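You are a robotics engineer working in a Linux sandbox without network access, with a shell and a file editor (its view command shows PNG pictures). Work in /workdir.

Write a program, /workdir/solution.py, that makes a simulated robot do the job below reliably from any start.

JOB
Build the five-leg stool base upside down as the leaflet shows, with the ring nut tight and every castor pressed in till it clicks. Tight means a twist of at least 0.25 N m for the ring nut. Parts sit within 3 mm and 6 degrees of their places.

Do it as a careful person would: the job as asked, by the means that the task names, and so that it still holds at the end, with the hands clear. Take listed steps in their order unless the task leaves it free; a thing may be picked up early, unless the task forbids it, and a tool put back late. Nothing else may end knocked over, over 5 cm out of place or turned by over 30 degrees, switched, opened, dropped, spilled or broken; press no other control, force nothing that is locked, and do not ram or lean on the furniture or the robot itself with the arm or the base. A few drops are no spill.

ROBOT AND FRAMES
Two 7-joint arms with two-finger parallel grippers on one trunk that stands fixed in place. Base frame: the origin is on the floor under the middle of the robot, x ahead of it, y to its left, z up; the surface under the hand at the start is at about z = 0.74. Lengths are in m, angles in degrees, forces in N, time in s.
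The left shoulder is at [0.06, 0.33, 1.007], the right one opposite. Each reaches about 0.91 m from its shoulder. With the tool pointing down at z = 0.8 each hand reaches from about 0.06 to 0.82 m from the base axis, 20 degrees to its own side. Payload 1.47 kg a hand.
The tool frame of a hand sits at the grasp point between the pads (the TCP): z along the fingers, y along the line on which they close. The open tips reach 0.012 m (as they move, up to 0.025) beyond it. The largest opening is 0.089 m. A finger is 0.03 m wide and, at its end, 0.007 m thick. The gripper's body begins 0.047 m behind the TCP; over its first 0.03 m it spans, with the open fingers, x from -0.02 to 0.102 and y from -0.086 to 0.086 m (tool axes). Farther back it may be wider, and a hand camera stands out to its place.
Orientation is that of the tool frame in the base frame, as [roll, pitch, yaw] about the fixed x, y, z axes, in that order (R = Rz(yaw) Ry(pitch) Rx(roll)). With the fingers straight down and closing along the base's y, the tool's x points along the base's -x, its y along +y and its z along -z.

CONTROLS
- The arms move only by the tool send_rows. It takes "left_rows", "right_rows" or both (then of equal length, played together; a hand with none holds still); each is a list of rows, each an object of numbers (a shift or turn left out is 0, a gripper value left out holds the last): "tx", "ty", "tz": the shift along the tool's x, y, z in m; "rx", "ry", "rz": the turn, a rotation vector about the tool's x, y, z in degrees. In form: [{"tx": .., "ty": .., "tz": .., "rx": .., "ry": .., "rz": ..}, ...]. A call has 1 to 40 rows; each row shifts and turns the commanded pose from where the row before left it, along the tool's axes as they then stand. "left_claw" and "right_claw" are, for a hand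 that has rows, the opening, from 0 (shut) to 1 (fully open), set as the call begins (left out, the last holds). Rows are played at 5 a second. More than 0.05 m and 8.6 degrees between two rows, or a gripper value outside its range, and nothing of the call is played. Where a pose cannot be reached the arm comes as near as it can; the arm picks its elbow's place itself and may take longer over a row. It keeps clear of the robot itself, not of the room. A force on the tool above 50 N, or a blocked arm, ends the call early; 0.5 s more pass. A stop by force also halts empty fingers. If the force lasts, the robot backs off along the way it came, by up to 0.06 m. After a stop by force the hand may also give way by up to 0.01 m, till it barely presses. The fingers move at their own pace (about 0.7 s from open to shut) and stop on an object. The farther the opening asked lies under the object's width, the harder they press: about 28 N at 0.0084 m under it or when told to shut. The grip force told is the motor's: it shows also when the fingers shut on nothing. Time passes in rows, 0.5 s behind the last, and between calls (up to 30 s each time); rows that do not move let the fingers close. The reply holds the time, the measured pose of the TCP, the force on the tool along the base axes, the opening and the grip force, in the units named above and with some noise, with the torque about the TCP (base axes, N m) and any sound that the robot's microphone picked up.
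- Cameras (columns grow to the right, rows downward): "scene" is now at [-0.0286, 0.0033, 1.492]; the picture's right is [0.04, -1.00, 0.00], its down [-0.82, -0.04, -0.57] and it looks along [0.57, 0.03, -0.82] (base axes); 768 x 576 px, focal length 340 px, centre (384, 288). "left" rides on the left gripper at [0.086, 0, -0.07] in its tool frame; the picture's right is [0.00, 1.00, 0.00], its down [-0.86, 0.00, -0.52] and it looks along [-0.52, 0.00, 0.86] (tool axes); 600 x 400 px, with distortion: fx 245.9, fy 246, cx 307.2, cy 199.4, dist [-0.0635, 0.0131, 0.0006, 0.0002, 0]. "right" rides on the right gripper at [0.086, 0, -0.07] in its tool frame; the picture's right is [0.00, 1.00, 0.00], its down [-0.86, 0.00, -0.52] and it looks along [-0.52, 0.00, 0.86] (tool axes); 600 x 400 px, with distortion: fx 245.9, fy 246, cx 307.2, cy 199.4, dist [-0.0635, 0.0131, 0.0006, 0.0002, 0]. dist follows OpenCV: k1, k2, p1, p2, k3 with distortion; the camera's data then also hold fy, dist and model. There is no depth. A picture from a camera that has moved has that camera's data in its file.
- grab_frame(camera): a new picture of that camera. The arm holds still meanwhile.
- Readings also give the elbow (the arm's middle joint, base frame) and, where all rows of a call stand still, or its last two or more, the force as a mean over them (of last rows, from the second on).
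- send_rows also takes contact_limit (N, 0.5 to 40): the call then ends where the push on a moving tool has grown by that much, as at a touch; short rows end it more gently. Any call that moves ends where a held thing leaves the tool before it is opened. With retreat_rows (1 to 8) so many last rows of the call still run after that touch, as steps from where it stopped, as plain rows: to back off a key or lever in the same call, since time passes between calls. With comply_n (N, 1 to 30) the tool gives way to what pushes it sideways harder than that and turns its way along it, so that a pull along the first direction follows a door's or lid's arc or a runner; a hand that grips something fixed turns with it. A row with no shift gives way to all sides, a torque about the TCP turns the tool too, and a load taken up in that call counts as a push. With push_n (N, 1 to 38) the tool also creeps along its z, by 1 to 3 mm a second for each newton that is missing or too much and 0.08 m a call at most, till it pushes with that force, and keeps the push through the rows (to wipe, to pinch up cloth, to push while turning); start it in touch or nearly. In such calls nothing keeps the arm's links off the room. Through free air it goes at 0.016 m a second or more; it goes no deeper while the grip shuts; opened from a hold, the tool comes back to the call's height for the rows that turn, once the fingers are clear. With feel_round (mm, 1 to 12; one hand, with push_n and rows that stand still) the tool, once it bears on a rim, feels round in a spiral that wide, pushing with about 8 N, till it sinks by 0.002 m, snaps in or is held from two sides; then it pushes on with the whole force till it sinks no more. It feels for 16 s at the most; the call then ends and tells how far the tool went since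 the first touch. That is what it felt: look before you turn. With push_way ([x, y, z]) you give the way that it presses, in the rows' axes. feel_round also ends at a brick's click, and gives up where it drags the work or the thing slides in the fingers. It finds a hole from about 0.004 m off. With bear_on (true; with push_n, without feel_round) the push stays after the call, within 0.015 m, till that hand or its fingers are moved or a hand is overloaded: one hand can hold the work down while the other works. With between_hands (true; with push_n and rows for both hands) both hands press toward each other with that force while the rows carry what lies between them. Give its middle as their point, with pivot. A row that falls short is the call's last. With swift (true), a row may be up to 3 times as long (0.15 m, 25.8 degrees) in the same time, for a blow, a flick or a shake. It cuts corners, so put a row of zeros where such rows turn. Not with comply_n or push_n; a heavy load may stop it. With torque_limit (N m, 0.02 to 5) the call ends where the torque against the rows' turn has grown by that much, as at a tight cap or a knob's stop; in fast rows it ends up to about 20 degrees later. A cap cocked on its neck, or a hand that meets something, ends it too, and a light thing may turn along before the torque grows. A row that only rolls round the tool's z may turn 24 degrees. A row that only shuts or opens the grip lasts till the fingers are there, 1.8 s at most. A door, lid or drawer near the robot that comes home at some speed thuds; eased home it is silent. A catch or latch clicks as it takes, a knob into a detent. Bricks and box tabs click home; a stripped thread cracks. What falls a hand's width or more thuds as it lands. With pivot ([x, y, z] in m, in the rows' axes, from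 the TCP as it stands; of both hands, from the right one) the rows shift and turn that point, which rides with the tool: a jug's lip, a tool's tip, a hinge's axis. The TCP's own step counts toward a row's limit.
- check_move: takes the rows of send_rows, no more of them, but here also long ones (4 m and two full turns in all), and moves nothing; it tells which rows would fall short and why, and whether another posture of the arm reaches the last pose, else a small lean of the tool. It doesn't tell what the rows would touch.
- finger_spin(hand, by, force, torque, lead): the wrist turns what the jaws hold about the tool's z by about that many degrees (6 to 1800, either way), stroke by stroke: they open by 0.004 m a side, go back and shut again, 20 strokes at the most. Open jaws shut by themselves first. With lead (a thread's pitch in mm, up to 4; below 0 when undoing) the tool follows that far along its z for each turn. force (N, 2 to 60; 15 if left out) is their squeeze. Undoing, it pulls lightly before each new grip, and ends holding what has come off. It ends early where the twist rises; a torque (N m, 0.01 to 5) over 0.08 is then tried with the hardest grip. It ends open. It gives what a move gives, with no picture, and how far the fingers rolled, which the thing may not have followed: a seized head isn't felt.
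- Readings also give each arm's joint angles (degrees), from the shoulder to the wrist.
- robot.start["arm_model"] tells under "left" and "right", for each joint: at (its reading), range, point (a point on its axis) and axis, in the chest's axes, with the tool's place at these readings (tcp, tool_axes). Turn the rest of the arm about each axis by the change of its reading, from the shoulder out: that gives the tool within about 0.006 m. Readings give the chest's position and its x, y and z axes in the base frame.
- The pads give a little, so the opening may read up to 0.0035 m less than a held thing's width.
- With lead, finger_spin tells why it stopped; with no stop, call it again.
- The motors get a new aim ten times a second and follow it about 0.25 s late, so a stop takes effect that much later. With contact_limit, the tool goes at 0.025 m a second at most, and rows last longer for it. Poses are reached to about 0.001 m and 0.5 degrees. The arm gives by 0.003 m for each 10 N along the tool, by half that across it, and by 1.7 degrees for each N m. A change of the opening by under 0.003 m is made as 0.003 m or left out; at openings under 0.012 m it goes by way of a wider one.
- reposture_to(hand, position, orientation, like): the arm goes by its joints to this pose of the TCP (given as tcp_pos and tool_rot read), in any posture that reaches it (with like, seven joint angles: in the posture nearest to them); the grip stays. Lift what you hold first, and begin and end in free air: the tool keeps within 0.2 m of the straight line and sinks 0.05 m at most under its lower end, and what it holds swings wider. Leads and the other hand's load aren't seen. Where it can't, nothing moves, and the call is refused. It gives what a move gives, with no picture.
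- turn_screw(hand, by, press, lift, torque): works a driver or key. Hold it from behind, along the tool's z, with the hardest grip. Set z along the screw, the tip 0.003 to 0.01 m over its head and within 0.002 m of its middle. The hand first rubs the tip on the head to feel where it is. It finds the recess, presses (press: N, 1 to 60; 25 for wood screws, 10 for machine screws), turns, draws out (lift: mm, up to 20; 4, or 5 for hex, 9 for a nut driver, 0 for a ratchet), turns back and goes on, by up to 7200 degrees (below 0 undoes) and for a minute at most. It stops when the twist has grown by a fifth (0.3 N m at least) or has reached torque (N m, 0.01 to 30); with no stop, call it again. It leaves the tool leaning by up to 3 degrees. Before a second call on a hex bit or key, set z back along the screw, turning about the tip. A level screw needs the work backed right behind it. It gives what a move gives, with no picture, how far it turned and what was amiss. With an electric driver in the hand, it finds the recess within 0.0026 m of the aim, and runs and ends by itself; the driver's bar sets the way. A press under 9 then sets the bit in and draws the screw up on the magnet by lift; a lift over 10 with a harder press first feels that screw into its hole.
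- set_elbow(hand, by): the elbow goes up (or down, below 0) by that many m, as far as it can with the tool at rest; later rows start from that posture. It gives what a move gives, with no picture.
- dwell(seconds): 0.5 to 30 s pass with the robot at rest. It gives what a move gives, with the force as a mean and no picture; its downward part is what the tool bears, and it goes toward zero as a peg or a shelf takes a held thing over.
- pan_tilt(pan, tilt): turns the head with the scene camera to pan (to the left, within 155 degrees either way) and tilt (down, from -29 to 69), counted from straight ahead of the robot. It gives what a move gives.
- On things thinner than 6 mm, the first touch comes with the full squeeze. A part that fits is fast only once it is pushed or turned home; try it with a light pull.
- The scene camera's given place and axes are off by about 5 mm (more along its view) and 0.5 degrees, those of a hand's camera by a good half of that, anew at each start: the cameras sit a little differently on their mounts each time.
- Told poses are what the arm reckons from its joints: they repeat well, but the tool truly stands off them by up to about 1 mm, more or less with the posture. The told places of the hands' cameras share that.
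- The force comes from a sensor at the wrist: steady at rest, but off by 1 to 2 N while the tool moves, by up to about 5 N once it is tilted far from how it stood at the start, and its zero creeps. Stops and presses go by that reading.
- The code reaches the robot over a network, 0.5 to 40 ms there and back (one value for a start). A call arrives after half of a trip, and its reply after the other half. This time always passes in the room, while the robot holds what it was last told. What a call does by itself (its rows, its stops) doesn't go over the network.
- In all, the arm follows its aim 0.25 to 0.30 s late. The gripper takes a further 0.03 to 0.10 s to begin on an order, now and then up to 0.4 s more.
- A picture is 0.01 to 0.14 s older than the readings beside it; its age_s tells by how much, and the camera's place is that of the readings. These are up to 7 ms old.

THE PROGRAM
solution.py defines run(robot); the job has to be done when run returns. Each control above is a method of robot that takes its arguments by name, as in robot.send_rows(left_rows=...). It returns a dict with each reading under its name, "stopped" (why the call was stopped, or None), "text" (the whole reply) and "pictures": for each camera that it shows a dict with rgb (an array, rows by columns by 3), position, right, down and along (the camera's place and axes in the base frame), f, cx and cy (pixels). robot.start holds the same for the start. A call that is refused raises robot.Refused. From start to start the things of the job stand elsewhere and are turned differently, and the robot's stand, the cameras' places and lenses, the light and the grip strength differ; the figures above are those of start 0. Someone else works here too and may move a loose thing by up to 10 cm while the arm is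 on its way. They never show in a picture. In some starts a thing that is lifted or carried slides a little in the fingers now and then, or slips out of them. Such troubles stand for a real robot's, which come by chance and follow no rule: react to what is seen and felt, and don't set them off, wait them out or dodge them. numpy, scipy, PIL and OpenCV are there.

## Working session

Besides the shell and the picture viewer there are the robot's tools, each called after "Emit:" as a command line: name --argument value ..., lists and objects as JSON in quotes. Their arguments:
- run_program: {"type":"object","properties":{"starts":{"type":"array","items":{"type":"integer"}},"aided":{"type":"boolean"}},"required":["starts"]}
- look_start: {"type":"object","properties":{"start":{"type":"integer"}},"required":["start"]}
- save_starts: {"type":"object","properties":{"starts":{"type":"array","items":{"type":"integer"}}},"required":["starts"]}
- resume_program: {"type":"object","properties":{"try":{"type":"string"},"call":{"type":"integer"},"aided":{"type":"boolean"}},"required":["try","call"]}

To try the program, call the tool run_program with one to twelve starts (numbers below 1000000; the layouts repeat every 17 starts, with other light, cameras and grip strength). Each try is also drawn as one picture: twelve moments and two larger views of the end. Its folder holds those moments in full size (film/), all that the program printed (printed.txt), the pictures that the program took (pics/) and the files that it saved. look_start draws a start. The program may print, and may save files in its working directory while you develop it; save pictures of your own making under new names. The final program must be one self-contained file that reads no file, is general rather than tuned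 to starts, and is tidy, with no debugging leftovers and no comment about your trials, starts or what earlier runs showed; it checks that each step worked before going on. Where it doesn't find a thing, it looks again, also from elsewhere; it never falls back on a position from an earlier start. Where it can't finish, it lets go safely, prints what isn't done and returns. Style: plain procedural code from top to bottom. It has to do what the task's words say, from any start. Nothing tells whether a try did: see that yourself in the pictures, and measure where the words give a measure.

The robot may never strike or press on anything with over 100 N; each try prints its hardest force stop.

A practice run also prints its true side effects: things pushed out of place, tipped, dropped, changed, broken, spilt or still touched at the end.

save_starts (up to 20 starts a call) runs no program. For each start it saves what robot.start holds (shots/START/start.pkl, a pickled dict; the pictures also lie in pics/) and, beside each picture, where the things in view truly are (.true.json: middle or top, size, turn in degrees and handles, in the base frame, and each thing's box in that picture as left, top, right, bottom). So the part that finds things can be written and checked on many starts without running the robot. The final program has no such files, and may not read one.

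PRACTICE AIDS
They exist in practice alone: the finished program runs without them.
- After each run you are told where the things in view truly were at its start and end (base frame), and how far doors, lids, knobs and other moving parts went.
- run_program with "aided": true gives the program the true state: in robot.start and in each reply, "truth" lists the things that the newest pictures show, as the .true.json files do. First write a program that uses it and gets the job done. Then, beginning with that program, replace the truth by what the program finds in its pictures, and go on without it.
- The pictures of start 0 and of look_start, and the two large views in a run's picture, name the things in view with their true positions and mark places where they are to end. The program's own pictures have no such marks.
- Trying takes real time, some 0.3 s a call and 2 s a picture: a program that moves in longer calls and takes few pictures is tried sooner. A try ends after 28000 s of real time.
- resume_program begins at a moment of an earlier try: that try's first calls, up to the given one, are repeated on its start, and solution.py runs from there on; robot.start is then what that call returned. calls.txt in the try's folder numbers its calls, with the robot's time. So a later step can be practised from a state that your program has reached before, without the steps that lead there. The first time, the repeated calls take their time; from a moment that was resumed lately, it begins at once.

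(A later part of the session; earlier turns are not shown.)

```bash
cd /workdir; cat src/c_shapes.py src/d_models.py
```

```text
# ---------------------------------------------------------------- solid models (sizes in mm)

def drum(paint, radius, low, high, bore=0.0, top=None, arc=(0, 360), at=np.eye(4)):
    """A round piece about z, tapering to the radius top; a piece without paint is a cut."""
    top = radius if top is None else top

    def holds(p):
        rho = np.hypot(p[..., 0], p[..., 1])
        outer = radius + (top - radius) * (p[..., 2] - low) / (high - low)
        inside = (p[..., 2] > low) & (p[..., 2] < high) & (rho < outer) & (rho >= bore)
        if arc[1] - arc[0] < 360:
            inside &= (np.degrees(np.arctan2(p[..., 1], p[..., 0])) - arc[0]) % 360 < arc[1] - arc[0]
        return inside

    def rim(r, z, degrees):
        angle = np.radians(degrees)
        return np.stack([r * np.cos(angle), r * np.sin(angle), z + 0 * angle], -1)

    curves = []
    for r, z in ((radius, low), (top, high), (bore, low), (bore, high)):
        if r > 0:
            count = int((arc[1] - arc[0]) / 360 * (16 + 2.2 * r)) + 1
            degrees = arc[0] + (arc[1] - arc[0]) * (np.arange(count) + 0.5) / count
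            curves.append((rim(r, z, degrees), rim(1, 0, degrees + 90)))
    if arc[1] - arc[0] < 360:
        curves += [line(rim(r, low, end), rim(r, high, end)) for r in (radius, bore) for end in arc]
    return {"paint": paint, "at": at, "holds": holds, "curves": curves, "side": (radius, top, low, high)}


def brick(paint, start, end, half, low, high, half_end=None, high_end=None, at=np.eye(4)):
    """A block along x that may narrow and slope toward its end."""
    half_end = half if half_end is None else half_end
    high_end = high if high_end is None else high_end

    def holds(p):
        share = (p[..., 0] - start) / (end - start)
        return ((share > 0) & (share < 1) & (np.abs(p[..., 1]) < half + (half_end - half) * share)
                & (p[..., 2] > low) & (p[..., 2] < high + (high_end - high) * share))

    faces = [np.array([[x, -y, low], [x, y, low], [x, y, z], [x, -y, z]], float)
             for x, y, z in ((start, half, high), (end, half_end, high_end))]
    curves = [line(faces[0][k], faces[1][k]) for k in range(4)]
    curves += [line(face[k], face[k - 1]) for face in faces for k in range(4)]
    return {"paint": paint, "at": at, "holds": holds, "curves": curves, "side": None}


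def line(a, b):
    count = int(np.sqrt(length(b - a)) * 1.3 + 0.37) + 1
    share = (np.arange(count)[:, None] + 0.7) / (count + 0.4)
    return a + (b - a) * share, np.tile(unit(b - a), (count, 1))


def paint_at(pieces, points):
    """For each point the index of the piece that it lies in, or -1."""
    result = np.full(points.shape[:-1], -1, np.int8)
    for index, piece in enumerate(pieces):
        local = (points - piece["at"][:3, 3].astype(points.dtype)) @ piece["at"][:3, :3].astype(points.dtype)
        result[piece["holds"](local)] = index if piece["paint"] else -1
    return result


def build(pieces, cell=1):
    """A model in metres: its sharp edges, round sides, distance field and surface points."""
    points = np.vstack([apply(p["at"], curve[0]) for p in pieces for curve in p["curves"]])
    tangents = np.vstack([curve[1] @ p["at"][:3, :3].T for p in pieces for curve in p["curves"]])
    across = unit(np.cross(tangents, [0.21, 0.37, 0.9]))
    angle = np.radians(np.arange(0, 360, 15))[:, None, None]
    around = np.cos(angle) * across + np.sin(angle) * np.cross(tangents, across)
    free = paint_at(pieces, points + 0.25 * around) < 0
    sharp = (free.mean(0) > 0.57) & (free.mean(0) < 0.92)
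    outward = unit((around * free[..., None]).sum(0))

    corner = np.floor(points.min(0)) - 3.5 * cell
    cells = np.indices(np.ceil((points.max(0) - corner) / cell + 4).astype(int), np.float32)
    index = paint_at(pieces, np.moveaxis(cells, 0, -1) * cell + corner.astype(np.float32))
    solid = index >= 0
    field = np.where(solid, 0.5 - ndimage.distance_transform_edt(solid),
                     ndimage.distance_transform_edt(~solid) - 0.5).astype(np.float32)
    skin = np.random.default_rng(0).permutation(np.argwhere(field == -0.5))
    skin = skin[np.sort(np.unique(skin // 4, axis=0, return_index=True)[1])]
    smooth = ndimage.gaussian_filter(field, 1.2)
    normals = unit(np.stack([np.gradient(smooth, axis=k)[tuple(skin.T)] for k in range(3)], 1))
    return {
        "edges": points[sharp] / 1000, "tangents": tangents[sharp], "outward": outward[sharp],
        "sides": [(p["at"], *p["side"]) for p in pieces if p["side"] and p["paint"]],
        "cell": cell / 1000, "corner": corner / 1000, "field": field * (cell / 1000),
        "middle": (np.argwhere(solid).mean(0) * cell + corner) / 1000,
        "skin": ((skin + 0.5 * normals) * cell + corner) / 1000, "normals": normals,
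        "paints": np.array([piece["paint"] or "" for piece in pieces])[index[tuple(skin.T)]],
    }


def distance_to(model, points):
    """Signed distance of points (in the model's frame) from its surface."""
    cells = (points - model["corner"]) / model["cell"]
    inner = np.clip(cells, 0, np.array(model["field"].shape) - 1)
    near = model["field"][tuple(np.moveaxis(np.rint(inner).astype(int), -1, 0))]
    return near + length(cells - inner) * model["cell"]


def outline(model, eye):
    """All edges of a model and the horizons of its round sides as seen from eye."""
    points, tangents, outward = [model["edges"]], [model["tangents"]], [model["outward"]]
    for at, radius, top, low, high in model["sides"]:
        local = (eye * 1000 - at[:3, 3]) @ at[:3, :3]
        level = radius + (top - radius) * (local[2] - low) / (high - low)
        swing = np.arccos(np.clip(level / max(np.hypot(local[0], local[1]), 1e-6), -1, 1))
        for angle in np.arctan2(local[1], local[0]) + np.array([swing, -swing]):
            ray = np.array([np.cos(angle), np.sin(angle), 0])
            along, direction = line(radius * ray + low * Z, top * ray + high * Z)
            points.append(apply(at, along) / 1000)
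            tangents.append(direction @ at[:3, :3].T)
            outward.append(np.tile(at[:3, :3] @ ray, (len(along), 1)))
    return np.vstack(points), np.vstack(tangents), np.vstack(outward)
def hub_pieces():
    pieces = [drum("metal", 62, 0, 46), drum("metal", 19.4, 46, 73.8, 13.85),
              drum("metal", 19.4, 73.8, 75.7, 13.85, top=17.2)]
    for k in range(5):
        at = turn(Z, 72 * k)
        pieces += [brick(None, 34.15, 46.4, 13.15, 7.8, 46, at=at), brick(None, 45, 63, 7.27, 7.8, 46, at=at),
                   brick(None, 60, 61.57, 7.27, 7.8, 46, at=at)]
    return pieces


def leg_pieces():
    return [brick("black", 0, 10.6, 12.43, 9, 45.8), brick("black", 9.6, 29.8, 6.5, 7.8, 45.8),
            brick("black", 28.8, 194, 17.9, 0, 45.3, 12.95, 25.3),
            drum("black", 14.95, 0, 39.8, at=shift(202.4)), drum(None, 8.33, 8, 39.8, at=shift(202.4))]


def castor_pieces():
    axle = shift(19.2, 0, 59) @ turn(X, 90)
    pieces = [drum("steel", 3.5, 0, 2.6, top=5.48), drum("steel", 5.48, 2.6, 27.6),
              drum("black", 10.6, 26.45, 52), drum(None, 26, -23.45, 23.45, at=axle),
              drum("black", 28.65, -23.45, 23.45, 26, arc=(170.2, 311.5), at=axle),
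              drum("black", 20, -6, 6, at=axle)]
    for at in (axle, axle @ turn(X, 180)):
        pieces += [drum("tyre", 23.9, 4.85, 14, top=25, at=at), drum("tyre", 25, 14, 23.1, top=23.9, at=at),
                   drum("black", 18.9, 22.1, 23.9, at=at)]
    return pieces


def tray_pieces():
    pieces = [brick("wood", -210.4, 210.4, 130.3, 0, 12), brick("wood", -196.4, 168.8, 14.2, 11, 40, at=shift(0, -88)),
              drum("wood", 15.6, 11, 18.3, at=shift(-80, 69))]
    for k in range(5):
        pieces += [drum(None, 5.7, 12, 40, at=shift(84 * k - 182, -88)),
                   drum("wood", 4.2, 11, 22.6, at=shift(84 * k - 168, -17.6))]
    return pieces


MODELS = {
    "hub": build(hub_pieces()),
    "leg": build(leg_pieces()),
    "plate": build([drum("brass", 57.5, 0, 4.1, 19.85), drum("brass", 26, 3, 16, 19.85)]),
    "nut": build([drum("orange", 27.7, 0, 18, 19.6)]),
    "insert": build([drum("white", 7.9, 0, 26.4, 5.8), drum("white", 11.6, 25.4, 31.1, 5.8)]),
    "castor": build(castor_pieces()),
    "tray": build(tray_pieces(), 2),
    "board": build([brick("wood", -210, 210, 125, 0, 12)], 2),
    "leaflet": build([brick("white", 0, 4, 210, 0, 320)], 2),
}
```

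```bash
cd /workdir; cat src/e_sight.py src/f_finding.py
```

```text
# ---------------------------------------------------------------- pictures

def tip_reach(width):
    """How far the fingertips stand beyond the TCP at this opening."""
    return np.sqrt(0.055 ** 2 - (0.0355 - (FULL_OPENING - width) / 2) ** 2) - 0.030


def hand_boxes(width):
    """Boxes (middles and half sizes, tool frame) that cover the fingers, the body and the camera."""
    half, tip = width / 2, tip_reach(width)
    spans = []
    for side in (1, -1):
        for x, inner, outer, back, front in ((0.015, half, half + 0.007, tip - 0.022, tip),
                                             (0.015, half, half + 0.012, tip - 0.047, tip - 0.022),
                                             (0.016, half, half + 0.04, tip - 0.075, tip - 0.047),
                                             (0.018, 0.02, 0.055 + half / 2, -0.1, tip - 0.075)):
            spans.append([(-x, x), sorted((side * inner, side * outer)), (back, front)])
    spans.append([(-0.022, 0.022), (-0.03, 0.03), (-0.09, -0.047)])
    spans.append([(-0.04, 0.04), (-0.05, 0.05), (-0.17, -0.077)])
    spans.append([(0.062, 0.104), (-0.02, 0.02), (-0.11, -0.047)])
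    spans = np.array(spans)
    return spans.mean(2), (spans[..., 1] - spans[..., 0]) / 2


def camera_of(view):
    """The camera's true pose: the told one, put right by what was learnt of its mount."""
    return view["told"] @ ROBOT["mount"][view["camera"]]


def make_view(camera, picture):
    axes = np.array([picture["right"], picture["down"], picture["along"]]).T
    told = pose(Rotation.from_matrix(axes).as_matrix(), picture["position"])
    smooth = cv2.GaussianBlur(picture["rgb"].astype(np.float32), (0, 0), 0.7)
    slopes = [np.rint(cv2.Sobel(smooth, cv2.CV_32F, dx, 1 - dx, scale=2)).astype(np.int16) for dx in (1, 0)]
    return {
        "camera": camera, "told": told, "rgb": picture["rgb"], "slopes": slopes,
        "grain": float(np.median(np.abs(slopes[0]))) / 16 + 0.25,
        "focus": np.array([picture["f"], picture.get("fy", picture["f"])]),
        "centre": np.array([picture["cx"], picture["cy"]]) + PIXEL_SHIFT,
        "lens": picture.get("dist", np.zeros(5)),
        "hands": {hand: (tool(hand), opening(hand), joints(hand)) for hand in HANDS},
    }


PIXEL_SHIFT = np.array([-0.5, 0.55])


def pixels(view, points):
    """Where points, given in the camera's frame, show in its picture."""
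    depth = np.maximum(points[..., 2], 1e-3)
    x, y = np.clip(points[..., 0] / depth, -2, 2), np.clip(points[..., 1] / depth, -2, 2)
    k1, k2, p1, p2, k3 = view["lens"]
    r2 = x * x + y * y
    gain = 1 + r2 * (k1 + r2 * (k2 + r2 * k3))
    bent = np.stack([x * gain + 2 * p1 * x * y + p2 * (r2 + 2 * x * x),
                     y * gain + p1 * (r2 + 2 * y * y) + 2 * p2 * x * y], -1)
    return bent * view["focus"] + view["centre"]


def in_picture(view, spots, margin=3):
    rows, columns = view["rgb"].shape[:2]
    return ((spots > margin) & (spots < np.array([columns, rows]) - 1 - margin)).all(-1)


def sample(image, spots):
    """The image's values at a two-dimensional array of pixel places."""
    return cv2.remap(image, spots.astype(np.float32), None, cv2.INTER_LINEAR, borderMode=cv2.BORDER_REPLICATE)


def behind_hands(view, points, margin=0.0015):
    """Which points (base frame) are hidden from the camera by a hand or an arm."""
    eye = camera_of(view)[:3, 3]
    hidden = np.zeros(len(points), bool)
    for hand, (frame, width, posture) in view["hands"].items():
        middles, halves = hand_boxes(width)
        if hand == view["camera"]:
            middles, halves = middles[:-1], halves[:-1]
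        else:
            centres, radii = arm_balls(hand, posture[None])
            rays = points - eye
            share = np.clip((centres[0] - eye) @ rays.T / (rays * rays).sum(1), 0, 1)
            hidden |= (length(eye + share[..., None] * rays - centres[0][:, None]) < radii[:, None] + 0.01).any(0)
        start = apply(inverse(frame), eye[None])
        rays = apply(inverse(frame), points) - start + 1e-9
        ends = [(middles[:, None] + side * (halves[:, None] + margin) - start) / rays for side in (1, -1)]
        enter, leave = np.minimum(*ends).max(2), np.maximum(*ends).min(2)
        hidden |= ((enter < leave) & (enter < 1) & (leave > 0)).any(0)
    return hidden


RAY_STEPS = np.concatenate([np.arange(0.001, 0.012, 0.0012), np.geomspace(0.013, 0.16, 26)])[:, None, None]


def behind_parts(eye, points, parts):
    """Which points (base frame) are hidden from eye by these parts."""
    hidden = np.zeros(len(points), bool)
    if len(points):
        trail = points + RAY_STEPS * unit(eye - points)
        low, high = trail.min((0, 1)), trail.max((0, 1))
        for part in parts:
            model = MODELS[part["kind"]]
            skin = apply(part["pose"], model["skin"][:80])
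            if (skin.max(0) > low - 0.01).all() and (skin.min(0) < high + 0.01).all():
                hidden |= (distance_to(model, apply(inverse(part["pose"]), trail)) < 0).any(0)
    return hidden


def seen_edges(view, kind, seen_at, others):
    """The visible edge points (part's frame) of a part that stands at seen_at in the camera's frame."""
    camera = camera_of(view)
    model, frame = MODELS[kind], camera @ seen_at
    points, tangents, outward = outline(model, inverse(seen_at)[:3, 3])
    local = apply(seen_at, points)
    keep = in_picture(view, pixels(view, local)) & (local[:, 2] > 0.03)
    keep &= np.abs(np.sum(unit(local) * (tangents @ seen_at[:3, :3].T), 1)) < 0.94
    keep &= distance_to(model, points) < 1.2 * model["cell"]
    lifted = apply(frame, points + 0.9 * model["cell"] * outward)
    keep[keep] = ~behind_hands(view, apply(frame, points[keep]))
    keep[keep] = ~behind_parts(camera[:3, 3], lifted[keep], [{"kind": kind, "pose": frame}, *others])
    return points[keep], tangents[keep], keep


def find_edges(view, spots, normals, reach):
    """Along each normal: where the picture has edges (pixels from the spot) and how clear they are."""
    step = 0.5 if reach < 6 else 1.0
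    offsets = np.arange(-reach - step, reach + 1.5 * step, step)
    sideways = normals[:, ::-1] * [1, -1]
    trail = spots[:, None] + offsets[:, None] * normals[:, None]
    dx, dy = (sum(sample(slope, trail + aside * sideways[:, None]) for aside in (-1.3, 0, 1.3)) / 48
              for slope in view["slopes"])
    across = length(dx * normals[:, None, None, 0] + dy * normals[:, None, None, 1]) / np.sqrt(3)
    along = length(dx * sideways[:, None, None, 0] + dy * sideways[:, None, None, 1]) / np.sqrt(3)
    before, here, after = across[:, :-2], across[:, 1:-1], across[:, 2:]
    peak = (here > before) & (here >= after)
    places = offsets[1:-1] + step * 0.5 * (after - before) / np.maximum(2 * here - before - after, 1e-6) * peak
    clear = np.maximum(0, here - 1.2 * along[:, 1:-1] - 1.3 * view["grain"])
    return places, peak * clear / (clear + 2.5)


def align(sightings, place, spread, reaches=(8, 4, 2.5)):
    """Fit models' edges to pictures.

    A sighting is (view, kind, parts that may hide it); place(values) gives, for each sighting, the
    part's pose in the camera's frame; spread is how far each value is expected to be from zero.
    Returns the values, the share of edge points that the pictures bear out, and their number.
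    """
    spread = np.array(spread, float)
    values = np.zeros(len(spread))
    for reach in reaches:
        poses = place(values)
        trials = [place(values + 1e-5 * change) for change in np.eye(len(values))]
        rates, places, clear = [], [], []
        for k, (view, kind, others) in enumerate(sightings):
            points, tangents, _ = seen_edges(view, kind, poses[k], others)
            if len(points) == 0:
                continue
            spots = pixels(view, apply(poses[k], points))
            normals = unit(pixels(view, apply(poses[k], points + 1e-4 * tangents)) - spots)[:, ::-1] * [1, -1]
            moved = pixels(view, apply(np.array([trial[k] for trial in trials]), points))
            rates.append(((moved - spots) * normals).sum(2).T / 1e-5)
            found = find_edges(view, spots, normals, reach)
            places.append(found[0])
            clear.append(found[1])
        if not rates:
            return values, 0.0, 0
        rates, places, clear = np.vstack(rates) * spread, np.vstack(places), np.vstack(clear)
        change = np.zeros(len(values))
        for blur in np.geomspace(reach / 2, max(0.6, reach / 8), 10):
            pull = clear * np.exp(-0.5 * ((places - (rates @ change)[:, None]) / blur) ** 2)
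            total = pull.sum(1)
            weight = total / (total + 0.2)
            goal = (pull * places).sum(1) / (total + 1e-9)
            weighted = rates.T * weight / 2.0
            change = np.linalg.solve(weighted @ rates + np.eye(len(values)), weighted @ goal - values / spread)
        values = values + change * spread
    return values, float(weight.mean()), len(weight)


def refit(part, views, spread, reaches=(8, 4, 2.5), others=(), axes=None):
    """One part's pose fitted to pictures; spread is in mm and degrees, along axes or the base's."""
    middle = pose(axes, middle_of(part))
    cameras = [inverse(camera_of(view)) @ middle for view in views]
    rest = inverse(middle) @ part["pose"]
    sightings = [(view, part["kind"], others) for view in views]
    spread = np.array(spread) * ([0.001] * 3 + [np.pi / 180] * 3)
    values, share, count = align(sightings, lambda v: cameras @ (nudge(v) @ rest), spread, reaches)
    return {"kind": part["kind"], "pose": middle @ nudge(values) @ rest, "share": share, "count": count}


def middle_of(part):
    return apply(part["pose"], MODELS[part["kind"]]["middle"][None])[0]
# ---------------------------------------------------------------- finding things

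PAINTS = ("black", "tyre", "white", "orange", "brass", "wood", "edge")
VOXEL = 0.004
BOARDS = ("tray", "board")

# The ways in which each kind of thing may lie, and the turns about the upright to try for each.
LIES = {
    "leaflet": [(turn(Y, 30), range(-24, 25, 3))],
    "tray": [(np.eye(4), range(-30, 31, 3))],
    "board": [(np.eye(4), range(-45, 46, 3))],
    "hub": [(np.eye(4), range(0, 72, 6))],
    "plate": [(np.eye(4), [0]), (turn(Y, 180), [0])],
    "nut": [(np.eye(4), [0]), (turn(Y, 90), range(0, 180, 15))],
    "leg": [(turn(X, roll), range(first, first + 180, 5)) for roll in (0, 90, -90, 180) for first in (0, 180)],
    "castor": [(lie, range(first, first + 90, 15)) for first in range(0, 360, 90) for lie in
               [turn(Y, pitch) for pitch in (3, -127, -96, 58, 90, 120, 150, 180)] + [turn(X, 90), turn(X, -90)]],
    "insert": [(np.eye(4), [0]), (turn(Y, 180), [0])]
              + [(turn(Y, 81.5), range(first, first + 180, 20)) for first in (0, 180)],
}


def ramp(values, zero, one):
    return np.clip((values - zero) / (one - zero), 0, 1)


def grid_of(xs, ys, z):
    return np.stack(np.broadcast_arrays(xs[:, None], ys[None], z), -1).astype(np.float32)


def robot_mask(view):
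    """Where the picture shows a hand or an arm."""
    mask = np.zeros(view["rgb"].shape[:2], np.uint8)
    back = inverse(camera_of(view))
    corners = np.array([[x, y, z] for x in (-1, 1) for y in (-1, 1) for z in (-1, 1)])
    for hand, (frame, width, posture) in view["hands"].items():
        middles, halves = hand_boxes(width)
        shapes = list(apply(back @ frame, middles[:, None] + (halves[:, None] + 0.002) * corners))
        if hand == view["camera"]:
            shapes = shapes[:-2]
        else:
            centres, radii = arm_balls(hand, posture[None])
            balls = apply(back, centres[0])[:, None] + radii[:, None, None] * corners
            shapes += [np.vstack(pair) for pair in zip(balls, balls[1:])]
        for shape in shapes:
            if shape[:, 2].min() > 0.005:
                cv2.fillConvexPoly(mask, cv2.convexHull(pixels(view, shape).astype(np.int32)), 1)
    return mask


def shown(view, points, mask):
    """Where points (base frame) lie in the picture, and how much that view counts for them."""
    local = apply(inverse(camera_of(view)).astype(np.float32), points)
    spots = pixels(view, local)
    free = in_picture(view, spots) & (local[..., 2] > 0.05) & (sample(mask, spots) == 0)
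    return spots, free * (camera_of(view)[2, 3] - points[..., 2]) ** 2 / length(local) ** 3


def even_colours(view, mask):
    """The picture's colours as shares of the bare table's."""
    rgb = cv2.GaussianBlur(view["rgb"].astype(np.float32), (0, 0), 0.8) + 3
    table = grid_of(ROOM["front"] + np.arange(0.02, 0.6, 0.008), np.arange(ROOM["wall"], 0.62, 0.008), ROOM["table"])
    spots, weight = shown(view, table, mask)
    colours = sample(rgb, spots)[weight > 0] if weight.any() else rgb.reshape(-1, 3)
    level = np.percentile(colours[:, 0], 60)
    grey = colours[(colours[:, 2] > 0.8 * colours[:, 0]) & (colours[:, 0] > 0.6 * level)]
    rgb /= level * (np.median(grey / grey[:, :1], 0) if len(grey) > 20 else 1)
    around = cv2.medianBlur((np.clip(rgb[::4, ::4, 0], 0.8, 1.3) * 150).astype(np.uint8), 21) / np.float32(150)
    return rgb / cv2.resize(around, rgb.shape[1::-1])[..., None]


def paint_maps(view):
    """For each paint, how well each pixel fits it (0 to 255), and the robot's mask."""
    if "paints" not in view:
        mask = robot_mask(view)
        red, green, blue = np.moveaxis(even_colours(view, mask), -1, 0)
        greenness, blueness = green / red, blue / red
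        slope = length(np.hypot(*np.float32(view["slopes"]))) / 28 / (view["rgb"].mean(2) + 20)
        maps = [ramp(red, 0.68, 0.48) * ramp(blueness, 0.6, 0.75),
                ramp(red, 0.25, 0.45) * ramp(red, 0.98, 0.82) * ramp(blueness, 0.8, 0.92),
                ramp(blue, 1.02, 1.22),
                ramp(greenness, 0.72, 0.6),
                ramp(blueness, 0.56, 0.46) * ramp(greenness, 0.6, 0.7),
                ramp(blueness, 0.86, 0.76) * ramp(greenness, 0.62, 0.72),
                cv2.GaussianBlur(cv2.dilate(ramp(slope, 0.015, 0.05), np.ones((2, 2))), (0, 0), 1.0)]
        view["paints"] = (255 * np.stack(maps, -1)).astype(np.uint8), mask
    return view["paints"]


def paint_volume(views, low, high):
    """For each paint and voxel over a patch of the table, the share of the views that show the paint there."""
    xs, ys = (np.arange(a, b, VOXEL) for a, b in zip(low, high))
    layers = []
    for z in ROOM["table"] + np.arange(0, 0.112, VOXEL):
        total, weights = 0, 0.2
        for view in views:
            maps, mask = paint_maps(view)
            spots, weight = shown(view, grid_of(xs, ys, z), mask)
            total, weights = total + sample(maps, spots) * weight[..., None], weights + weight
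        layers.append((total / weights[..., None]).astype(np.uint8))
    return {"paints": np.ascontiguousarray(np.moveaxis(layers, -1, 0)), "low": np.array(low), "views": views}


def resting(kind, lie, height):
    """The pose of a thing that lies so, with its middle over the origin and its lowest point at height."""
    model = MODELS[kind]
    x, y, _ = apply(lie, model["middle"][None])[0]
    return shift(-x, -y, height - apply(lie, model["skin"])[:, 2].min()) @ lie


def marks_of(kind, frame):
    """Groups of points by which a thing is known from above: each with its places, paints and weight."""
    model, body = MODELS[kind], [{"kind": kind, "pose": frame}]
    skin, edges = apply(frame, model["skin"]), apply(frame, model["edges"])
    top = ROOM["table"] + 0.105
    faces = np.flatnonzero((model["normals"] @ frame[2, :3] > 0.45) & (skin[:, 2] < top) & (model["paints"] != "steel"))
    faces = faces[:200][~behind_parts(frame[:3, 3] + 9 * Z, skin[faces[:200]] + 0.003 * Z, body)][:100]
    paints = np.array([PAINTS.index(paint if paint in PAINTS else "edge") for paint in model["paints"][faces]])
    lifted = apply(frame, model["edges"] + model["cell"] * model["outward"])
    edges = edges[~behind_parts(frame[:3, 3] + 9 * Z, lifted, body) & (edges[:, 2] < top)]
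    edges = edges[::len(edges) // 100 + 1]

    rim = cv2.convexHull(skin[skin[:, 2] < top, :2].astype(np.float32))[:, 0]
    steps = np.concatenate([[0], np.cumsum(length(np.roll(rim, -1, 0) - rim))])
    along = np.linspace(0, steps[-1], 40, endpoint=False)
    rim = np.stack([np.interp(along, steps[:-1], values, period=steps[-1]) for values in rim.T], 1)
    rim += 0.009 * unit(np.roll(rim, -1, 0) - np.roll(rim, 1, 0))[:, ::-1] * [1, -1]
    nearest = length(rim[:, None] - skin[faces, :2]).argmin(1)
    return [(skin[faces], paints, 0.1 if kind == "hub" else 0.7),
            (edges, np.full(len(edges), PAINTS.index("edge")), 0.9 if kind == "hub" else 0.5),
            (np.column_stack([rim, skin[faces[nearest], 2]]), paints[nearest], -0.5)]


def guesses(volume, kind):
    """Poses at which the volume's paints look like this kind of thing, with their scores, the best first."""
    rows, columns = volume["paints"].shape[2:]
    margin, found = 75, []
    padded = np.pad(volume["paints"], ((0, 0), (0, 0), (margin, margin), (margin, margin)))
    for lie, headings in LIES[kind]:
        best, which, frames = np.zeros((rows, columns), np.float32), np.zeros((rows, columns), int), []
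        for height in [0.0] if kind in ("leaflet", "tray", "board", "hub") else [0.002, 0.014]:
            frame = resting(kind, lie, ROOM["table"] + height)
            marks = marks_of(kind, frame)
            for heading in headings:
                score = np.zeros((rows, columns), np.float32)
                for points, paints, weight in marks:
                    cells = np.rint((apply(turn(Z, heading), points) - ROOM["table"] * Z) / VOXEL).astype(int)
                    total = np.zeros((rows, columns), np.uint16)
                    for (i, j, k), paint in zip(cells + [margin, margin, 0], paints):
                        total += padded[paint, max(k, 0), i:i + rows, j:j + columns]
                    score += total * np.float32(weight / 255 / len(points))
                which[score > best] = len(frames)
                best = np.maximum(best, score)
                frames.append(turn(Z, heading) @ frame)
        for cell in np.argwhere((best == ndimage.maximum_filter(best, 5)) & (best > 0.15)):
            found.append((float(best[tuple(cell)]), shift(*(volume["low"] + VOXEL * cell)) @ frames[which[tuple(cell)]]))
    return sorted(found, key=lambda guess: -guess[0])


def best_views(views, point, count):
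    weights = np.array([shown(view, point[None, None], paint_maps(view)[1])[1].item() for view in views])
    return [views[k] for k in np.argsort(-weights)[:count] if weights[k] > 0]


def overlap(part, things):
    """The share of a part's surface that lies inside the room's walls or in the place of another part."""
    skin = apply(part["pose"], MODELS[part["kind"]]["skin"][:300])
    rivals = [thing for thing in things if thing["kind"] not in BOARDS or part["kind"] in BOARDS]
    return np.mean((gap_to(rivals, skin, 0.002) < 0.001) | (room_gap(skin) < -0.006))


def tint(part, views, things):
    """How well the pictures' colours suit a part at its pose, from 0 to 1."""
    model, total, count = MODELS[part["kind"]], 0.0, 1e-6
    known = np.flatnonzero(np.isin(model["paints"], PAINTS))[:500]
    points, normals = apply(part["pose"], model["skin"][known]), model["normals"][known] @ part["pose"][:3, :3].T
    paints = np.array([PAINTS.index(paint) for paint in model["paints"][known]], int)
    for view in views:
        eye = camera_of(view)[:3, 3]
        spots = pixels(view, apply(inverse(camera_of(view)), points))
        seen = in_picture(view, spots) & (np.sum(normals * unit(eye - points), 1) > 0.4) & (normals[:, 2] > 0.3)
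        seen[seen] = ~behind_hands(view, points[seen])
        seen[seen] = ~behind_parts(eye, (points + 0.001 * normals)[seen], [part, *things])
        if seen.any():
            total += sample(paint_maps(view)[0], spots[None, seen])[0, np.arange(seen.sum()), paints[seen]].sum() / 255
            count += seen.sum()
    return total / count if len(known) else 1.0


def find(volume, kind, count, things):
    """Up to count things of a kind, apart from these things, that the volume's pictures bear out."""
    fits, tried = [], np.zeros((0, 3))
    flat = kind in ("tray", "board", "hub")
    for score, frame in guesses(volume, kind):
        guess = {"kind": kind, "pose": frame}
        middle = middle_of(guess)
        if len(tried) == (4 if count == 1 else 10) * count + 6:
            break
        if middle[0] < ROOM["front"] - 0.015 or np.sum(length(tried - middle) < 0.03) >= 7:
            continue
        if overlap(guess, [thing for thing in things + fits if thing.get("share", 1) > 0.52]) > 0.3:
            continue
        tried = np.vstack([tried, middle])
        views = best_views(volume["views"], middle, 5)
        fit = refit(guess, views, (8, 8, 0.5, 0.1, 0.1, 3) if flat else (4, 4, 5, 8, 8, 8), (10, 6, 4, 3, 2.5), things)
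        fit["tint"] = tint(fit, views, things); fit['score']=score
        fits.append(fit)
    found = []
    for fit in sorted(fits, key=lambda fit: -fit["share"] - 0.4 * fit["tint"]):
        if len(found) < count+1 and overlap(fit, things + found) < 0.12:
            found.append(fit)
    return found
```

```bash
cd /workdir; cat src/g_motion.py src/h_grasps.py src/i_handling.py
```

```text
# ---------------------------------------------------------------- moving

def hand_points(width):
    """Points on the outside of a hand at this opening (tool frame)."""
    points = []
    for middle, half in zip(*hand_boxes(width)):
        spacing = 0.009 if middle[2] > -0.05 else 0.016
        axes = [np.linspace(-1, 1, int(2 * size / spacing) + 2) for size in half]
        grid = np.stack(np.meshgrid(*axes), -1).reshape(-1, 3)
        points.append(middle + half * grid[np.abs(grid).max(1) == 1])
    return np.vstack(points)


def things_but(*parts):
    """Everything that lies on the table, without these parts and what the hands hold."""
    return [thing for thing in ROOM["parts"]
            if thing["state"] != "held" and not any(thing is part for part in parts)]


def gap_to(things, points, most=0.04):
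    """Distance of points from these things, up to most."""
    gap = np.full(points.shape[:-1], most)
    low = points[..., 2] < ROOM["table"] + 0.14 + most
    spots, nearest = points[low], gap[low]
    for thing in things:
        model = MODELS[thing["kind"]]
        body = apply(thing["pose"], model["skin"][::5])
        near = ((spots > body.min(0) - most - 0.005) & (spots < body.max(0) + most + 0.005)).all(1)
        nearest[near] = np.minimum(nearest[near], distance_to(model, apply(inverse(thing["pose"]), spots[near])))
    gap[low] = nearest
    return gap


def clearance(frames, points, things):
    """For each pose, how near these points of it come to the room or to things."""
    result = []
    for first in range(0, len(frames), 200):
        placed = apply(frames[first:first + 200], points)
        result.append(np.minimum(room_gap(placed), gap_to(things, placed)).min(1))
    return np.concatenate(result)


def rows_between(start, end, step):
    """Rows that carry the tool from one pose to another along a straight line."""
    way = inverse(start) @ end
    spin = Rotation.from_matrix(way[:3, :3]).as_rotvec()
    count = int(max(length(way[:3, 3]) / step, np.degrees(length(spin)) / 8)) + 1
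    rows = []
    for k in range(count):
        move = Rotation.from_rotvec(-spin * k / count).apply(way[:3, 3])
        values = np.concatenate([move, np.degrees(spin)]) / count
        rows.append(dict(zip(("tx", "ty", "tz", "rx", "ry", "rz"), values.tolist())))
    return rows


def play(hand, rows, width=None, **options):
    """Play rows; returns why they were stopped, or None."""
    if width is not None:
        options[hand + "_claw"] = float(np.clip(width / FULL_OPENING, 0, 1))
    return command("send_rows", **{hand + "_rows": rows}, **options)["stopped"]


def glide(hand, target, step=0.025, still=1, **options):
    return play(hand, rows_between(tool(hand), target, step) + [{}] * still, **options)


def set_opening(hand, width):
    play(hand, [{}] * 3, width)


def route_is_clear(hand, stops):
    """Whether the arm, the hand and its load stay clear on a way through these postures."""
    postures = np.vstack([np.linspace(a, b, int(np.abs(b - a).max() / 0.06) + 6) for a, b in zip(stops, stops[1:])])
    points = hand_points(opening(hand))
    if hand in ROBOT["held"]:
        part = ROBOT["held"][hand]
        points = np.vstack([points, apply(part["in_hand"], MODELS[part["kind"]]["skin"][::3])])
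    tools = forward(hand, postures)[0]
    gaps = (arm_gap(hand, postures, joints(other(hand))), clearance(tools, points, things_but()))
    return all(gap.min() > min(0.02, gap[0] - 0.004, gap[-1] - 0.004) for gap in gaps)


def rest_pose(hand):
    if hand == "left":
        return downward((0.42, 0.52, 1.06), 10)
    return downward((0.46, ROOM["wall"] + 0.22, 1.06), 0)


def raised(hand, frame, height):
    """The pose lifted to this height and drawn toward the hand's resting place."""
    inward = rest_pose(hand)[:3, 3] - frame[:3, 3]
    return shift(*(0.2 * inward[:2]), max(0.0, height - frame[2, 3])) @ frame


def travel(hand, target):
    """Bring the tool to a pose through free air, in an easy posture."""
    here = joints(hand)
    frames = [target, raised(hand, tool(hand), 0.99), raised(hand, target, 0.99), rest_pose(hand),
              shift(*(rest_pose(hand)[:3, 3] - tool(hand)[:3, 3])) @ tool(hand)]
    postures, costs = postures_for(hand, np.array(frames), joints(other(hand)), here)
    for route in ([0], [1, 0], [2, 0], [1, 2, 0], [3, 0], [4, 0], [1, 3, 0], [4, 3, 0], [1, 3, 2, 0]):
        if np.isfinite(costs[route]).all() and route_is_clear(hand, [here, *postures[route]]):
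            for k in route:
                swing(hand, frames[k], postures[k])
            return
    raise Failed(f"no free way for the {hand} arm")


def swing(hand, target, posture):
    """Go by the joints; a way that the robot turns down is split in two."""
    stops = [(target, posture)]
    while stops:
        frame, like = stops[-1]
        angles = Rotation.from_matrix(frame[:3, :3]).as_euler("xyz", degrees=True)
        try:
            reply = command("reposture_to", hand=hand, position=frame[:3, 3].tolist(),
                            orientation=angles.tolist(), like=np.degrees(like).tolist())
        except ROBOT["link"].Refused as refusal:
            if np.abs(like - joints(hand)).max() < 0.3:
                raise Failed(f"the {hand} arm cannot get there: {refusal}") from None
            halfway = (like + joints(hand)) / 2
            stops.append((forward(hand, halfway[None])[0][0], halfway))
            continue
        if reply["stopped"]:
            raise Failed(f"the {hand} arm was stopped: {reply['stopped']}")
        stops.pop()


def park(hand):
    if length(tool(hand)[:3, 3] - rest_pose(hand)[:3, 3]) > 0.02:
        travel(hand, rest_pose(hand))


def look(camera):
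    """A new picture, taken once the arm has come to rest."""
    if camera in HANDS:
        play(camera, [{}])
    return make_view(camera, command("grab_frame", camera=camera)["pictures"][camera])


def viewpoint(target, distance, heading, pitch=0.0):
    """The tool pose whose camera has the target in the middle of its picture."""
    frame = downward((0, 0, 0), heading, pitch)
    return shift(*(target - apply(frame @ CAMERA_ON_TOOL, distance * Z[None])[0])) @ frame


CAMERA_ON_TOOL = shift(0.0863, 0, -0.0707) @ turn(Y, -31.14) @ turn(Z, 90)
# ---------------------------------------------------------------- choosing grasps

ROUND = range(0, 360, 15)


def pinch(frame, width, depth, cost, aside=0.0, fits=True):
    """A grasp whose pads close on the origin of frame, with the tips depth beyond it.

    With fits the part can be fitted from this grasp; without, only be carried and set down.
    """
    return {"pose": frame @ shift(aside, 0, depth - tip_reach(width)), "width": width, "cost": cost, "fits": fits}


def leg_grasps():
    grasps = []
    for x in (0.072, 0.1, 0.13, 0.16):
        width, top = 0.0375 - 0.06 * x, 0.0488 - 0.121 * x
        for heading in (180, 0):
            for pitch in (-15, 0, 15, 30, 45):
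                fits = x < 0.08 and heading == 180 and 0 <= pitch <= 30
                frame = downward((x, 0, top - (0.012 if x < 0.11 else 0.008)), heading, pitch)
                grasps.append(pinch(frame, width, 0.011, (abs(x - 0.085) / 0.06) ** 2, fits=fits))
    return grasps


def insert_grasps():
    grasps = [pinch(downward((0, 0, 0.0283), heading, pitch), 0.0232, 0.007, abs(pitch) / 60)
              for heading in ROUND for pitch in (-15, 0, 15, 30)]
    return grasps + [pinch(downward((0, 0, 0.0283), heading, pitch), 0.0232, 0.005, 1.5, aside)
                     for heading in ROUND for pitch in (-55, -45, -35, 45, 60, 70, 80) for aside in (-0.007, 0.007)]


def castor_grasps():
    grasps = []
    for heading in (180, 0):
        for pitch in range(-105, 106, 15):
            frame = downward((0.014, 0, 0.059), heading, pitch)
            grasps.append(pinch(frame, 0.047, 0.012, abs(pitch) / 60 + (1.0 if heading == 0 else 0.0)))
            frame = downward((0.0175, 0, 0.059), heading + 90, pitch)
            grasps.append(pinch(frame, 0.0545, 0.012, 1.5 + abs(pitch) / 60))
    return grasps


GRASPS = {
    "hub": [pinch(downward((0, 0, 0.064), heading, pitch), 0.0385, 0.011, abs(pitch) / 60)
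            for heading in ROUND for pitch in (0, 15, 30)],
    "leg": leg_grasps(),
    "plate": [pinch(downward((0, 0, 0.012), heading, pitch), 0.052, 0.0058 - pitch / 4000, pitch / 20)
              for heading in ROUND for pitch in (0, 10, 20)],
    "nut": [pinch(downward((0, 0, 0.01), heading, pitch), 0.055, 0.0062 - pitch / 4000, pitch / 20)
            for heading in ROUND for pitch in (0, 10, 20)],
    "insert": insert_grasps(),
    "castor": castor_grasps(),
}


def effort(hand, tools, width, things):
    """How hard it is for a hand, a little wider than width, to come to each tool pose."""
    _, first, back = np.unique(tools.reshape(-1, 16).round(4) + 0.0, axis=0, return_index=True, return_inverse=True)
    tools = tools.reshape(-1, 4, 4)[first]
    lean = angle_between(tools[:, :3, 2], -Z)
    cost = np.where(lean < 82, (lean / 45) ** 2, np.inf)
    points = hand_points(width + 0.008)
    for backed, need in ((0.0, 0.001), (0.025, 0.003), (0.05, 0.005)):
        live = np.isfinite(cost)
        if live.any():
            gap = clearance(tools[live] @ shift(z=-backed), points, things)
            cost[live] += np.where(gap > need, (np.maximum(0, need + 0.006 - gap) / 0.005) ** 2, np.inf)
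    live = np.isfinite(cost)
    if live.any():
        cost[live] += postures_for(hand, tools[live])[1]
    return cost[back.ravel()]


def efforts(hand, frames, grasps, things):
    """The effort of holding a part at each of these poses (rows) with each grasp (columns)."""
    result = np.full((len(frames), len(grasps)), np.inf)
    widths = np.array([grasp["width"] for grasp in grasps])
    poses = np.array([grasp["pose"] for grasp in grasps])
    for width in np.unique(widths):
        tools = frames[:, None] @ poses[widths == width]
        result[:, widths == width] = effort(hand, tools, width, things).reshape(len(frames), -1)
    return result


def spun(frame):
    """A pose and the ones that it becomes when turned about its own z."""
    return np.array([frame @ turn(Z, angle) for angle in ROUND])


def plan_carry(part, goals, hands, limit):
    """The easiest (effort, hand, grasp) that takes a part straight to one of the goals."""
    best, things = (np.inf, None, None), things_but(part)
    for most in (0.6, 9):
        grasps = [grasp for grasp in GRASPS[part["kind"]] if grasp["fits"] and grasp["cost"] < most]
        for hand in hands:
            cost = efforts(hand, part["pose"][None], grasps, things)[0] + [grasp["cost"] for grasp in grasps]
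            live = np.flatnonzero(np.isfinite(cost))
            if len(live):
                total = cost[live] + efforts(hand, goals, [grasps[k] for k in live], things).min(0)
                if total.min() < best[0]:
                    best = (total.min(), hand, grasps[live[total.argmin()]])
            if best[0] < limit:
                return best
    return best
# ---------------------------------------------------------------- taking and holding parts

def see(part, views, spread=(2, 2, 1, 1, 1, 2)):
    """Put a part's pose right from fresh pictures; returns how well they bear it out."""
    fit = refit(part, views, spread, (12, 6, 3, 2.5), things_but(part) + list(ROBOT["held"].values()))
    part["pose"] = fit["pose"]
    return fit["share"]


def see_held(hand, view):
    part, frame = ROBOT["held"][hand], tool(hand)
    part["pose"] = frame @ part["in_hand"]
    fit = refit(part, [view], (2, 1, 1.5, 1.5, 3, 1.5), (12, 6, 3, 2.5), axes=frame[:3, :3])
    part["pose"] = fit["pose"]
    part["in_hand"] = inverse(frame) @ fit["pose"]
    return fit["share"]
```

```bash
cd /workdir; cat dev_common.py exp_common.py dv.py t6.py
```

```text
import pickle, json, glob, sys, time, os, traceback
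for f in sorted(glob.glob('/workdir/src/[a-z]_*.py')): exec(compile(open(f).read(),f,'exec'))
DEV={'calls':0,'pics':0,'log':open('dev.txt','w',1)}
def dlog(*a): print(f"[{DEV['calls']} t{ROBOT['now']['t']:.0f}]",*a,file=DEV['log'])
def r1(x,k=1000): return np.round(np.asarray(x)*k,1).tolist()
def six(T): return r1(T[:3,3])+r1(Rotation.from_matrix(T[:3,:3]).as_rotvec(degrees=True),1)
_command=command
def command(name,**a):
    DEV['calls']+=1; t0=ROBOT['now']['t']; r=_command(name,**a)
    if name=='grab_frame':
        DEV['pic']=r['pictures'][a['camera']]; DEV['truth']=r.get('truth'); return r
    h=a.get('hand') or ('left' if 'left_rows' in a else 'right')
    extra={k:v for k,v in a.items() if not k.endswith('rows') and k not in('hand','like','position','orientation')}
    if r.get('stopped') or name not in('send_rows','reposture_to') or any(k in a for k in('contact_limit','push_n','comply_n','torque_limit')) or 'sound' in r or 'heard' in r['text']:
        txt=' | '.join(l for l in r['text'].split('\n') if not l.startswith(('left','right','t:','chest','head')))
        dlog('   ',name,h,extra,'F',r1(reading(h,'contact_force'),1),'w',r1(opening(h)),'z',r1(tool(h)[2,3]),'Tz',reading(h,'wrist_torque')[2],txt[:260])
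    return r
_make_view=make_view
def make_view(camera,picture):
    v=_make_view(camera,picture); v['pic']=picture; v['call']=DEV['calls']; return v
def gam(rgb,g=0.7): return (255*(rgb[:,:,::-1]/255.)**g).astype(np.uint8)
def shot(view,parts,name='',s=1.5):
    im=cv2.resize(gam(view['pic']['rgb']),None,fx=s,fy=s,interpolation=cv2.INTER_CUBIC); cam=camera_of(view)
    for k,part in enumerate(parts):
        T=inverse(cam)@part['pose']; pts,_,_=seen_edges(view,part['kind'],T,[p for p in parts if p is not part])
        for u in (pixels(view,apply(T,pts))+.5)*s-.5: cv2.circle(im,(int(u[0]*8),int(u[1]*8)),6,((0,0,255),(0,255,0),(255,0,0))[min(k,2)],-1,cv2.LINE_AA,3)
    cv2.putText(im,f"{view['call']} {name}",(5,20),0,.7,(0,255,255),2); cv2.imwrite(f"o{view['call']:04d}{name}.jpg",im)
def checkpoint(name):
    pickle.dump((DEV['calls'],ROOM,{k:ROBOT[k] for k in('arm','mount','held')}),open(f'ck_{name}.pkl','wb')); dlog('CHECKPOINT',name)
def restore(robot,path):
    n,room,rob=pickle.load(open(path,'rb')); DEV['calls']=n; ROOM.update(room); ROBOT.update(rob); ROBOT['link']=robot; ROBOT['now']=robot.start
import time, pickle
for f in ('a_geometry','b_arm'): exec(open('/workdir/src/%s.py'%f).read())
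def jump(hand, T):
    q,c=postures_for(hand,T[None],joints(other(hand)),joints(hand))
    if not np.isfinite(c[0]): return False
    Q=np.linspace(joints(hand),q[0],20)
    g=arm_gap(hand,Q,joints(other(hand))).min()
    if g<0.005: print('path gap',hand,round(g,3)); return False
    try:
        r=command('reposture_to',hand=hand,position=T[:3,3].tolist(),orientation=Rotation.from_matrix(T[:3,:3]).as_euler('xyz',degrees=True).tolist(),like=np.degrees(q[0]).tolist())
    except ROBOT['link'].Refused as e:
        print('refused',str(e)[:100]); return False
    if r['stopped']: print(r['stopped'][:100])
    return True
def glide(hand,T,step=0.04,still=0,**kw):
    T0=tool(hand); rv=Rotation.from_matrix(T0[:3,:3].T@T[:3,:3]).as_rotvec(); d=T[:3,3]-T0[:3,3]
    n=int(max(1,np.ceil(length(d)/step),np.ceil(np.degrees(length(rv))/8)))
    rows=[dict(zip(('tx','ty','tz','rx','ry','rz'),map(float,[*((T0[:3,:3]@Rotation.from_rotvec(rv*i/n).as_matrix()).T@d/n),*(np.degrees(rv)/n)]))) for i in range(n)]
    if 'claw' in kw: kw[hand+'_claw']=kw.pop('claw')
    return command('send_rows',**{hand+'_rows':rows+[{}]*still},**kw)
LOG=[]
def snap(hand,tag=''):
    r=command('grab_frame',camera=hand)
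    p=dict(r['pictures'][hand]); p.update(hand=hand,tag=tag,truth=r.get('truth'),now={k:v for k,v in ROBOT['now'].items() if k not in('pictures','truth')})
    LOG.append(p); return p
def view(target,dist,heading,pitch=0,roll=0):
    T=downward((0,0,0),heading,pitch,roll)
    return shift(*(np.array(target)-T[:3,:3]@(np.array([-0.518,0,0.855])*dist+[0.086,0,-0.07])))@T
def begin(robot):
    ROBOT['link']=robot; ROBOT['now']=robot.start; learn_arms(robot.start)
def rough_room(c):
    xs=np.arange(0.12,1.2,0.003); ys=np.arange(-0.75,0.8,0.003)
    XX,YY=np.meshgrid(xs,ys,indexing='ij')
    P=np.stack([XX,YY,XX*0+0.74],-1)-c['position']
    z=P@c['along']; u=P@c['right']/z*c['f']+c['cx']; v=P@c['down']/z*c['f']+c['cy']
    im=np.log(cv2.remap(c['rgb'].astype('f'),u.astype('f'),v.astype('f'),cv2.INTER_LINEAR).mean(2)+10)
    step=np.median(ndimage.gaussian_filter1d(im[:,(ys>-0.15)&(ys<0.3)],1,axis=0,order=1),axis=1)
    front=xs[(xs<0.5)&(step>0.08)][-1]
    val=np.median(ndimage.gaussian_filter1d(im[(xs>front+0.02)&(xs<front+0.75)],2.5,axis=1,order=2),axis=0)
    ROOM.update(front=front,wall=ys[np.argmax(val*(ys<-0.42))]+0.012,back=front+0.48)
def survey(robot):
    rough_room(robot.start['pictures']['scene'])
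    LOG.append(dict(robot.start['pictures']['scene'],hand='scene',tag='start',truth=robot.start.get('truth')))
    T=tool('right')
    if T[1,3]<-0.35: glide('right',shift(0.1,0.2,0)@T)
    if tool('right')[1,3]>-0.15: glide('right',shift(0,-0.1,0)@tool('right'))
    f=ROOM['front']; w=ROOM['wall']; x0=max(0.43,f+0.14); x1=min(0.68,f+0.38)
    for hand,T in [('left',downward((x0+0.02,0.45,1.0),0)),('left',downward((x1+0.02,0.47,1.0),0,31)),('left',downward((x1,0.42,1.0),-90)),('left',downward((x0+0.06,0.2,1.0),-30,20)),('left',downward((x0,0.42,1.0),-90)),
      ('right',downward((x0+0.02,w+0.24,1.0),0)),('right',downward((x0,w+0.19,1.0),-90,20)),('right',downward((x1,w+0.19,1.0),-90,20)),('right',downward((x1+0.02,w+0.22,1.0),0,31)),('right',downward((x1,w+0.27,1.0),90)),('right',downward((x0+0.08,-0.04,1.0),30,20)),('right',downward((x0,w+0.28,1.0),90))]:
        if jump(hand,T): snap(hand,'survey')
    snap('scene','survey')
def things(name):
    seen={}
    for p in LOG:
        for t in p['truth'] or []:
            if name in t['name']: seen[tuple(t['centre'])]=t
    return [seen[k] for k in sorted(seen)]
def save():
    pickle.dump(LOG,open('log.pkl','wb'))
import pickle, json, glob, sys, time
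for f in sorted(glob.glob('/workdir/src/[a-z]_*.py')): exec(compile(open(f).read(),f,'exec'))
def load(s,run='006'): return pickle.load(open(f'/workdir/runs/{run}_start{s}/log.pkl','rb'))
def loadpic(f):
    d=json.load(open(f[:-4]+'.json')); d={k:(np.array(v) if isinstance(v,list) else v) for k,v in d.items()}
    d['rgb']=cv2.imread(f)[:,:,::-1].copy(); d['hand']=f[:-4].split('_')[-1]; return d
def things(L,name):
    seen={}
    for p in L:
        for t in p['truth'] or []:
            if name in t['name']: seen[tuple(t['centre'])]=t
    return [seen[k] for k in sorted(seen)]
def gam(rgb,g=0.7): return (255*(rgb[:,:,::-1]/255.)**g).astype(np.uint8)
def grid(ims,cols,out):
    h=max(i.shape[0] for i in ims); w=max(i.shape[1] for i in ims)
    M=np.zeros((h*((len(ims)+cols-1)//cols),w*cols,3),np.uint8)
    for k,i in enumerate(ims): M[k//cols*h:k//cols*h+i.shape[0],k%cols*w:k%cols*w+i.shape[1]]=i
    cv2.imwrite(out,M)
def rawproj(p,P):
    P=P-p['position']; z=P@p['along']; x=P@p['right']/z; y=P@p['down']/z
    if 'dist' in p:
        k1,k2,p1,p2,k3=p['dist']; r=x*x+y*y; g=1+k1*r+k2*r*r
        x,y=x*g+2*p1*x*y+p2*(r+2*x*x),y*g+p1*(r+2*y*y)+2*p2*x*y
    return np.stack([x*p['f']+p['cx'],y*p.get('fy',p['f'])+p['cy']],-1)
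def crop(p,c,size,px=400):
    uv=rawproj(p,np.array(c)); h=size*p['f']/((np.array(c)-p['position'])@p['along'])/2; s=px/(2*h)
    M=np.array([[s,0,px/2-s*uv[0]],[0,s,px/2-s*uv[1]]]); return cv2.warpAffine(gam(p['rgb']),M,(px,px),flags=cv2.INTER_CUBIC)
def views_of(s,run='006'):
    L=load(s,run); st=pickle.load(open(f'/workdir/shots/{s%17}/start.pkl','rb')); learn_arms(st); V=[]
    ROBOT['mount']={c:np.eye(4) for c in ('left','right','scene')}
    for p in L:
        ROBOT['now']=p.get('now',st); v=make_view(p['hand'],p); v['tag']=p['tag']; v['pic']=p; V.append(v)
    return L,V
def overlay(view,parts,c=None,size=None,px=500,others=()):
    cam=camera_of(view); p=view['pic']
    if c is None: s=px/600; M=np.array([[s,0,0],[0,s,0]]); sh=(px,int(view['rgb'].shape[0]*s))
    else:
        l=apply(inverse(cam),np.array(c)[None])[0]; uv=pixels(view,l); s=px/(size*p['f']/l[2]); M=np.array([[s,0,px/2-s*uv[0]],[0,s,px/2-s*uv[1]]]); sh=(px,px)
    im=cv2.warpAffine(gam(p['rgb']),M,sh,flags=cv2.INTER_CUBIC)
    for part in parts:
        T=inverse(cam)@part['pose']; pts,_,_=seen_edges(view,part['kind'],T,others)
        for u in pixels(view,apply(T,pts))@M[:,:2].T+M[:,2]: cv2.circle(im,(int(u[0]*8),int(u[1]*8)),8,(0,0,255),-1,cv2.LINE_AA,3)
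    return im
exec(open('dv.py').read())
CAL=pickle.load(open('cal.pkl','rb'))
def setup(s,cal=True):
    L,V=views_of(s)
    if cal and s in CAL: ROBOT['mount'].update(CAL[s][1])
    p=things(L,'plate')[0]['centre']; ROOM.update(front=p[0]-.335,wall=p[1]-.293,parts=[]); ROOM['leaflet']=shift(2,0,0)
    return L,[v for v in V if v['tag']=='survey'],V
if __name__=='__main__':
  ims=[]; R={}
  for s in map(int,sys.argv[1:]):
    L,V,_=setup(s); t=time.process_time(); vol=paint_volume(V,(ROOM['front']-.1,ROOM['wall']-.04),(ROOM['front']+.7,.8))
    E=vol['paints'][6,0].astype(float); xs=vol['low'][0]+VOXEL*np.arange(E.shape[0]); ys=vol['low'][1]+VOXEL*np.arange(E.shape[1])
    a=np.median(E[:,(ys>-.2)&(ys<.4)],1); b=np.median(E[(xs>ROOM['front'])&(xs<ROOM['front']+.5)],0)
    print(s)
    0 and print(s,'front',round(ROOM['front'],3),a[17:34].astype(int),'wall',round(ROOM['wall'],3),b[2:19].astype(int))
    G=guesses(vol,'leaflet'); G=[g for g in G if g[1][0,3]>ROOM['front']+.35]; f=refit({'kind':'leaflet','pose':G[0][1]},V,(10,10,1,.2,1,3),(16,10,6,3)); ROOM['leaflet']=f['pose']
    print('   leaflet',[round(g[0],2) for g in G[:3]],np.round(G[0][1][:3,3],3),np.round(f['pose'][:3,3],3),round(f['share'],2)); 
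    TH=[]
    for k,n in dict(tray=1,board=1,hub=1,plate=1,nut=1,leg=5,castor=5,insert=5).items():
        F=find(vol,k,n,TH); T=[x['centre'] for x in things(L,k) if x['name'].endswith(k)]; TH+=F[:n]
        print('  ',k,len(T),' '.join('%.2f/%.2f/%.2f%s'%(f['score'],f['share'],f['tint'],'*' if min([length(apply(f['pose'],(MODELS[k]['skin'].max(0)+MODELS[k]['skin'].min(0))[None]/2)[0]-c) for c in T],default=1)<.004 else '') for f in F))
    for p in TH:
        if p['kind'] in('castor','insert','nut') and p['pose'][2,2]<.97:
            im=overlay(best_views(V,middle_of(p),1)[0],[p],middle_of(p),.12,160); cv2.putText(im,f"{s} {p['share']:.2f}",(3,14),0,.5,(0,255,255)); ims.append(im)
    print('   cpu',round(time.process_time()-t,1)); R[s]=(dict(ROOM),TH); pickle.dump(R[s],open(f'v/found{s}.pkl','wb'))
  grid(ims,11,f'v/m{sys.argv[1]}.png')
```

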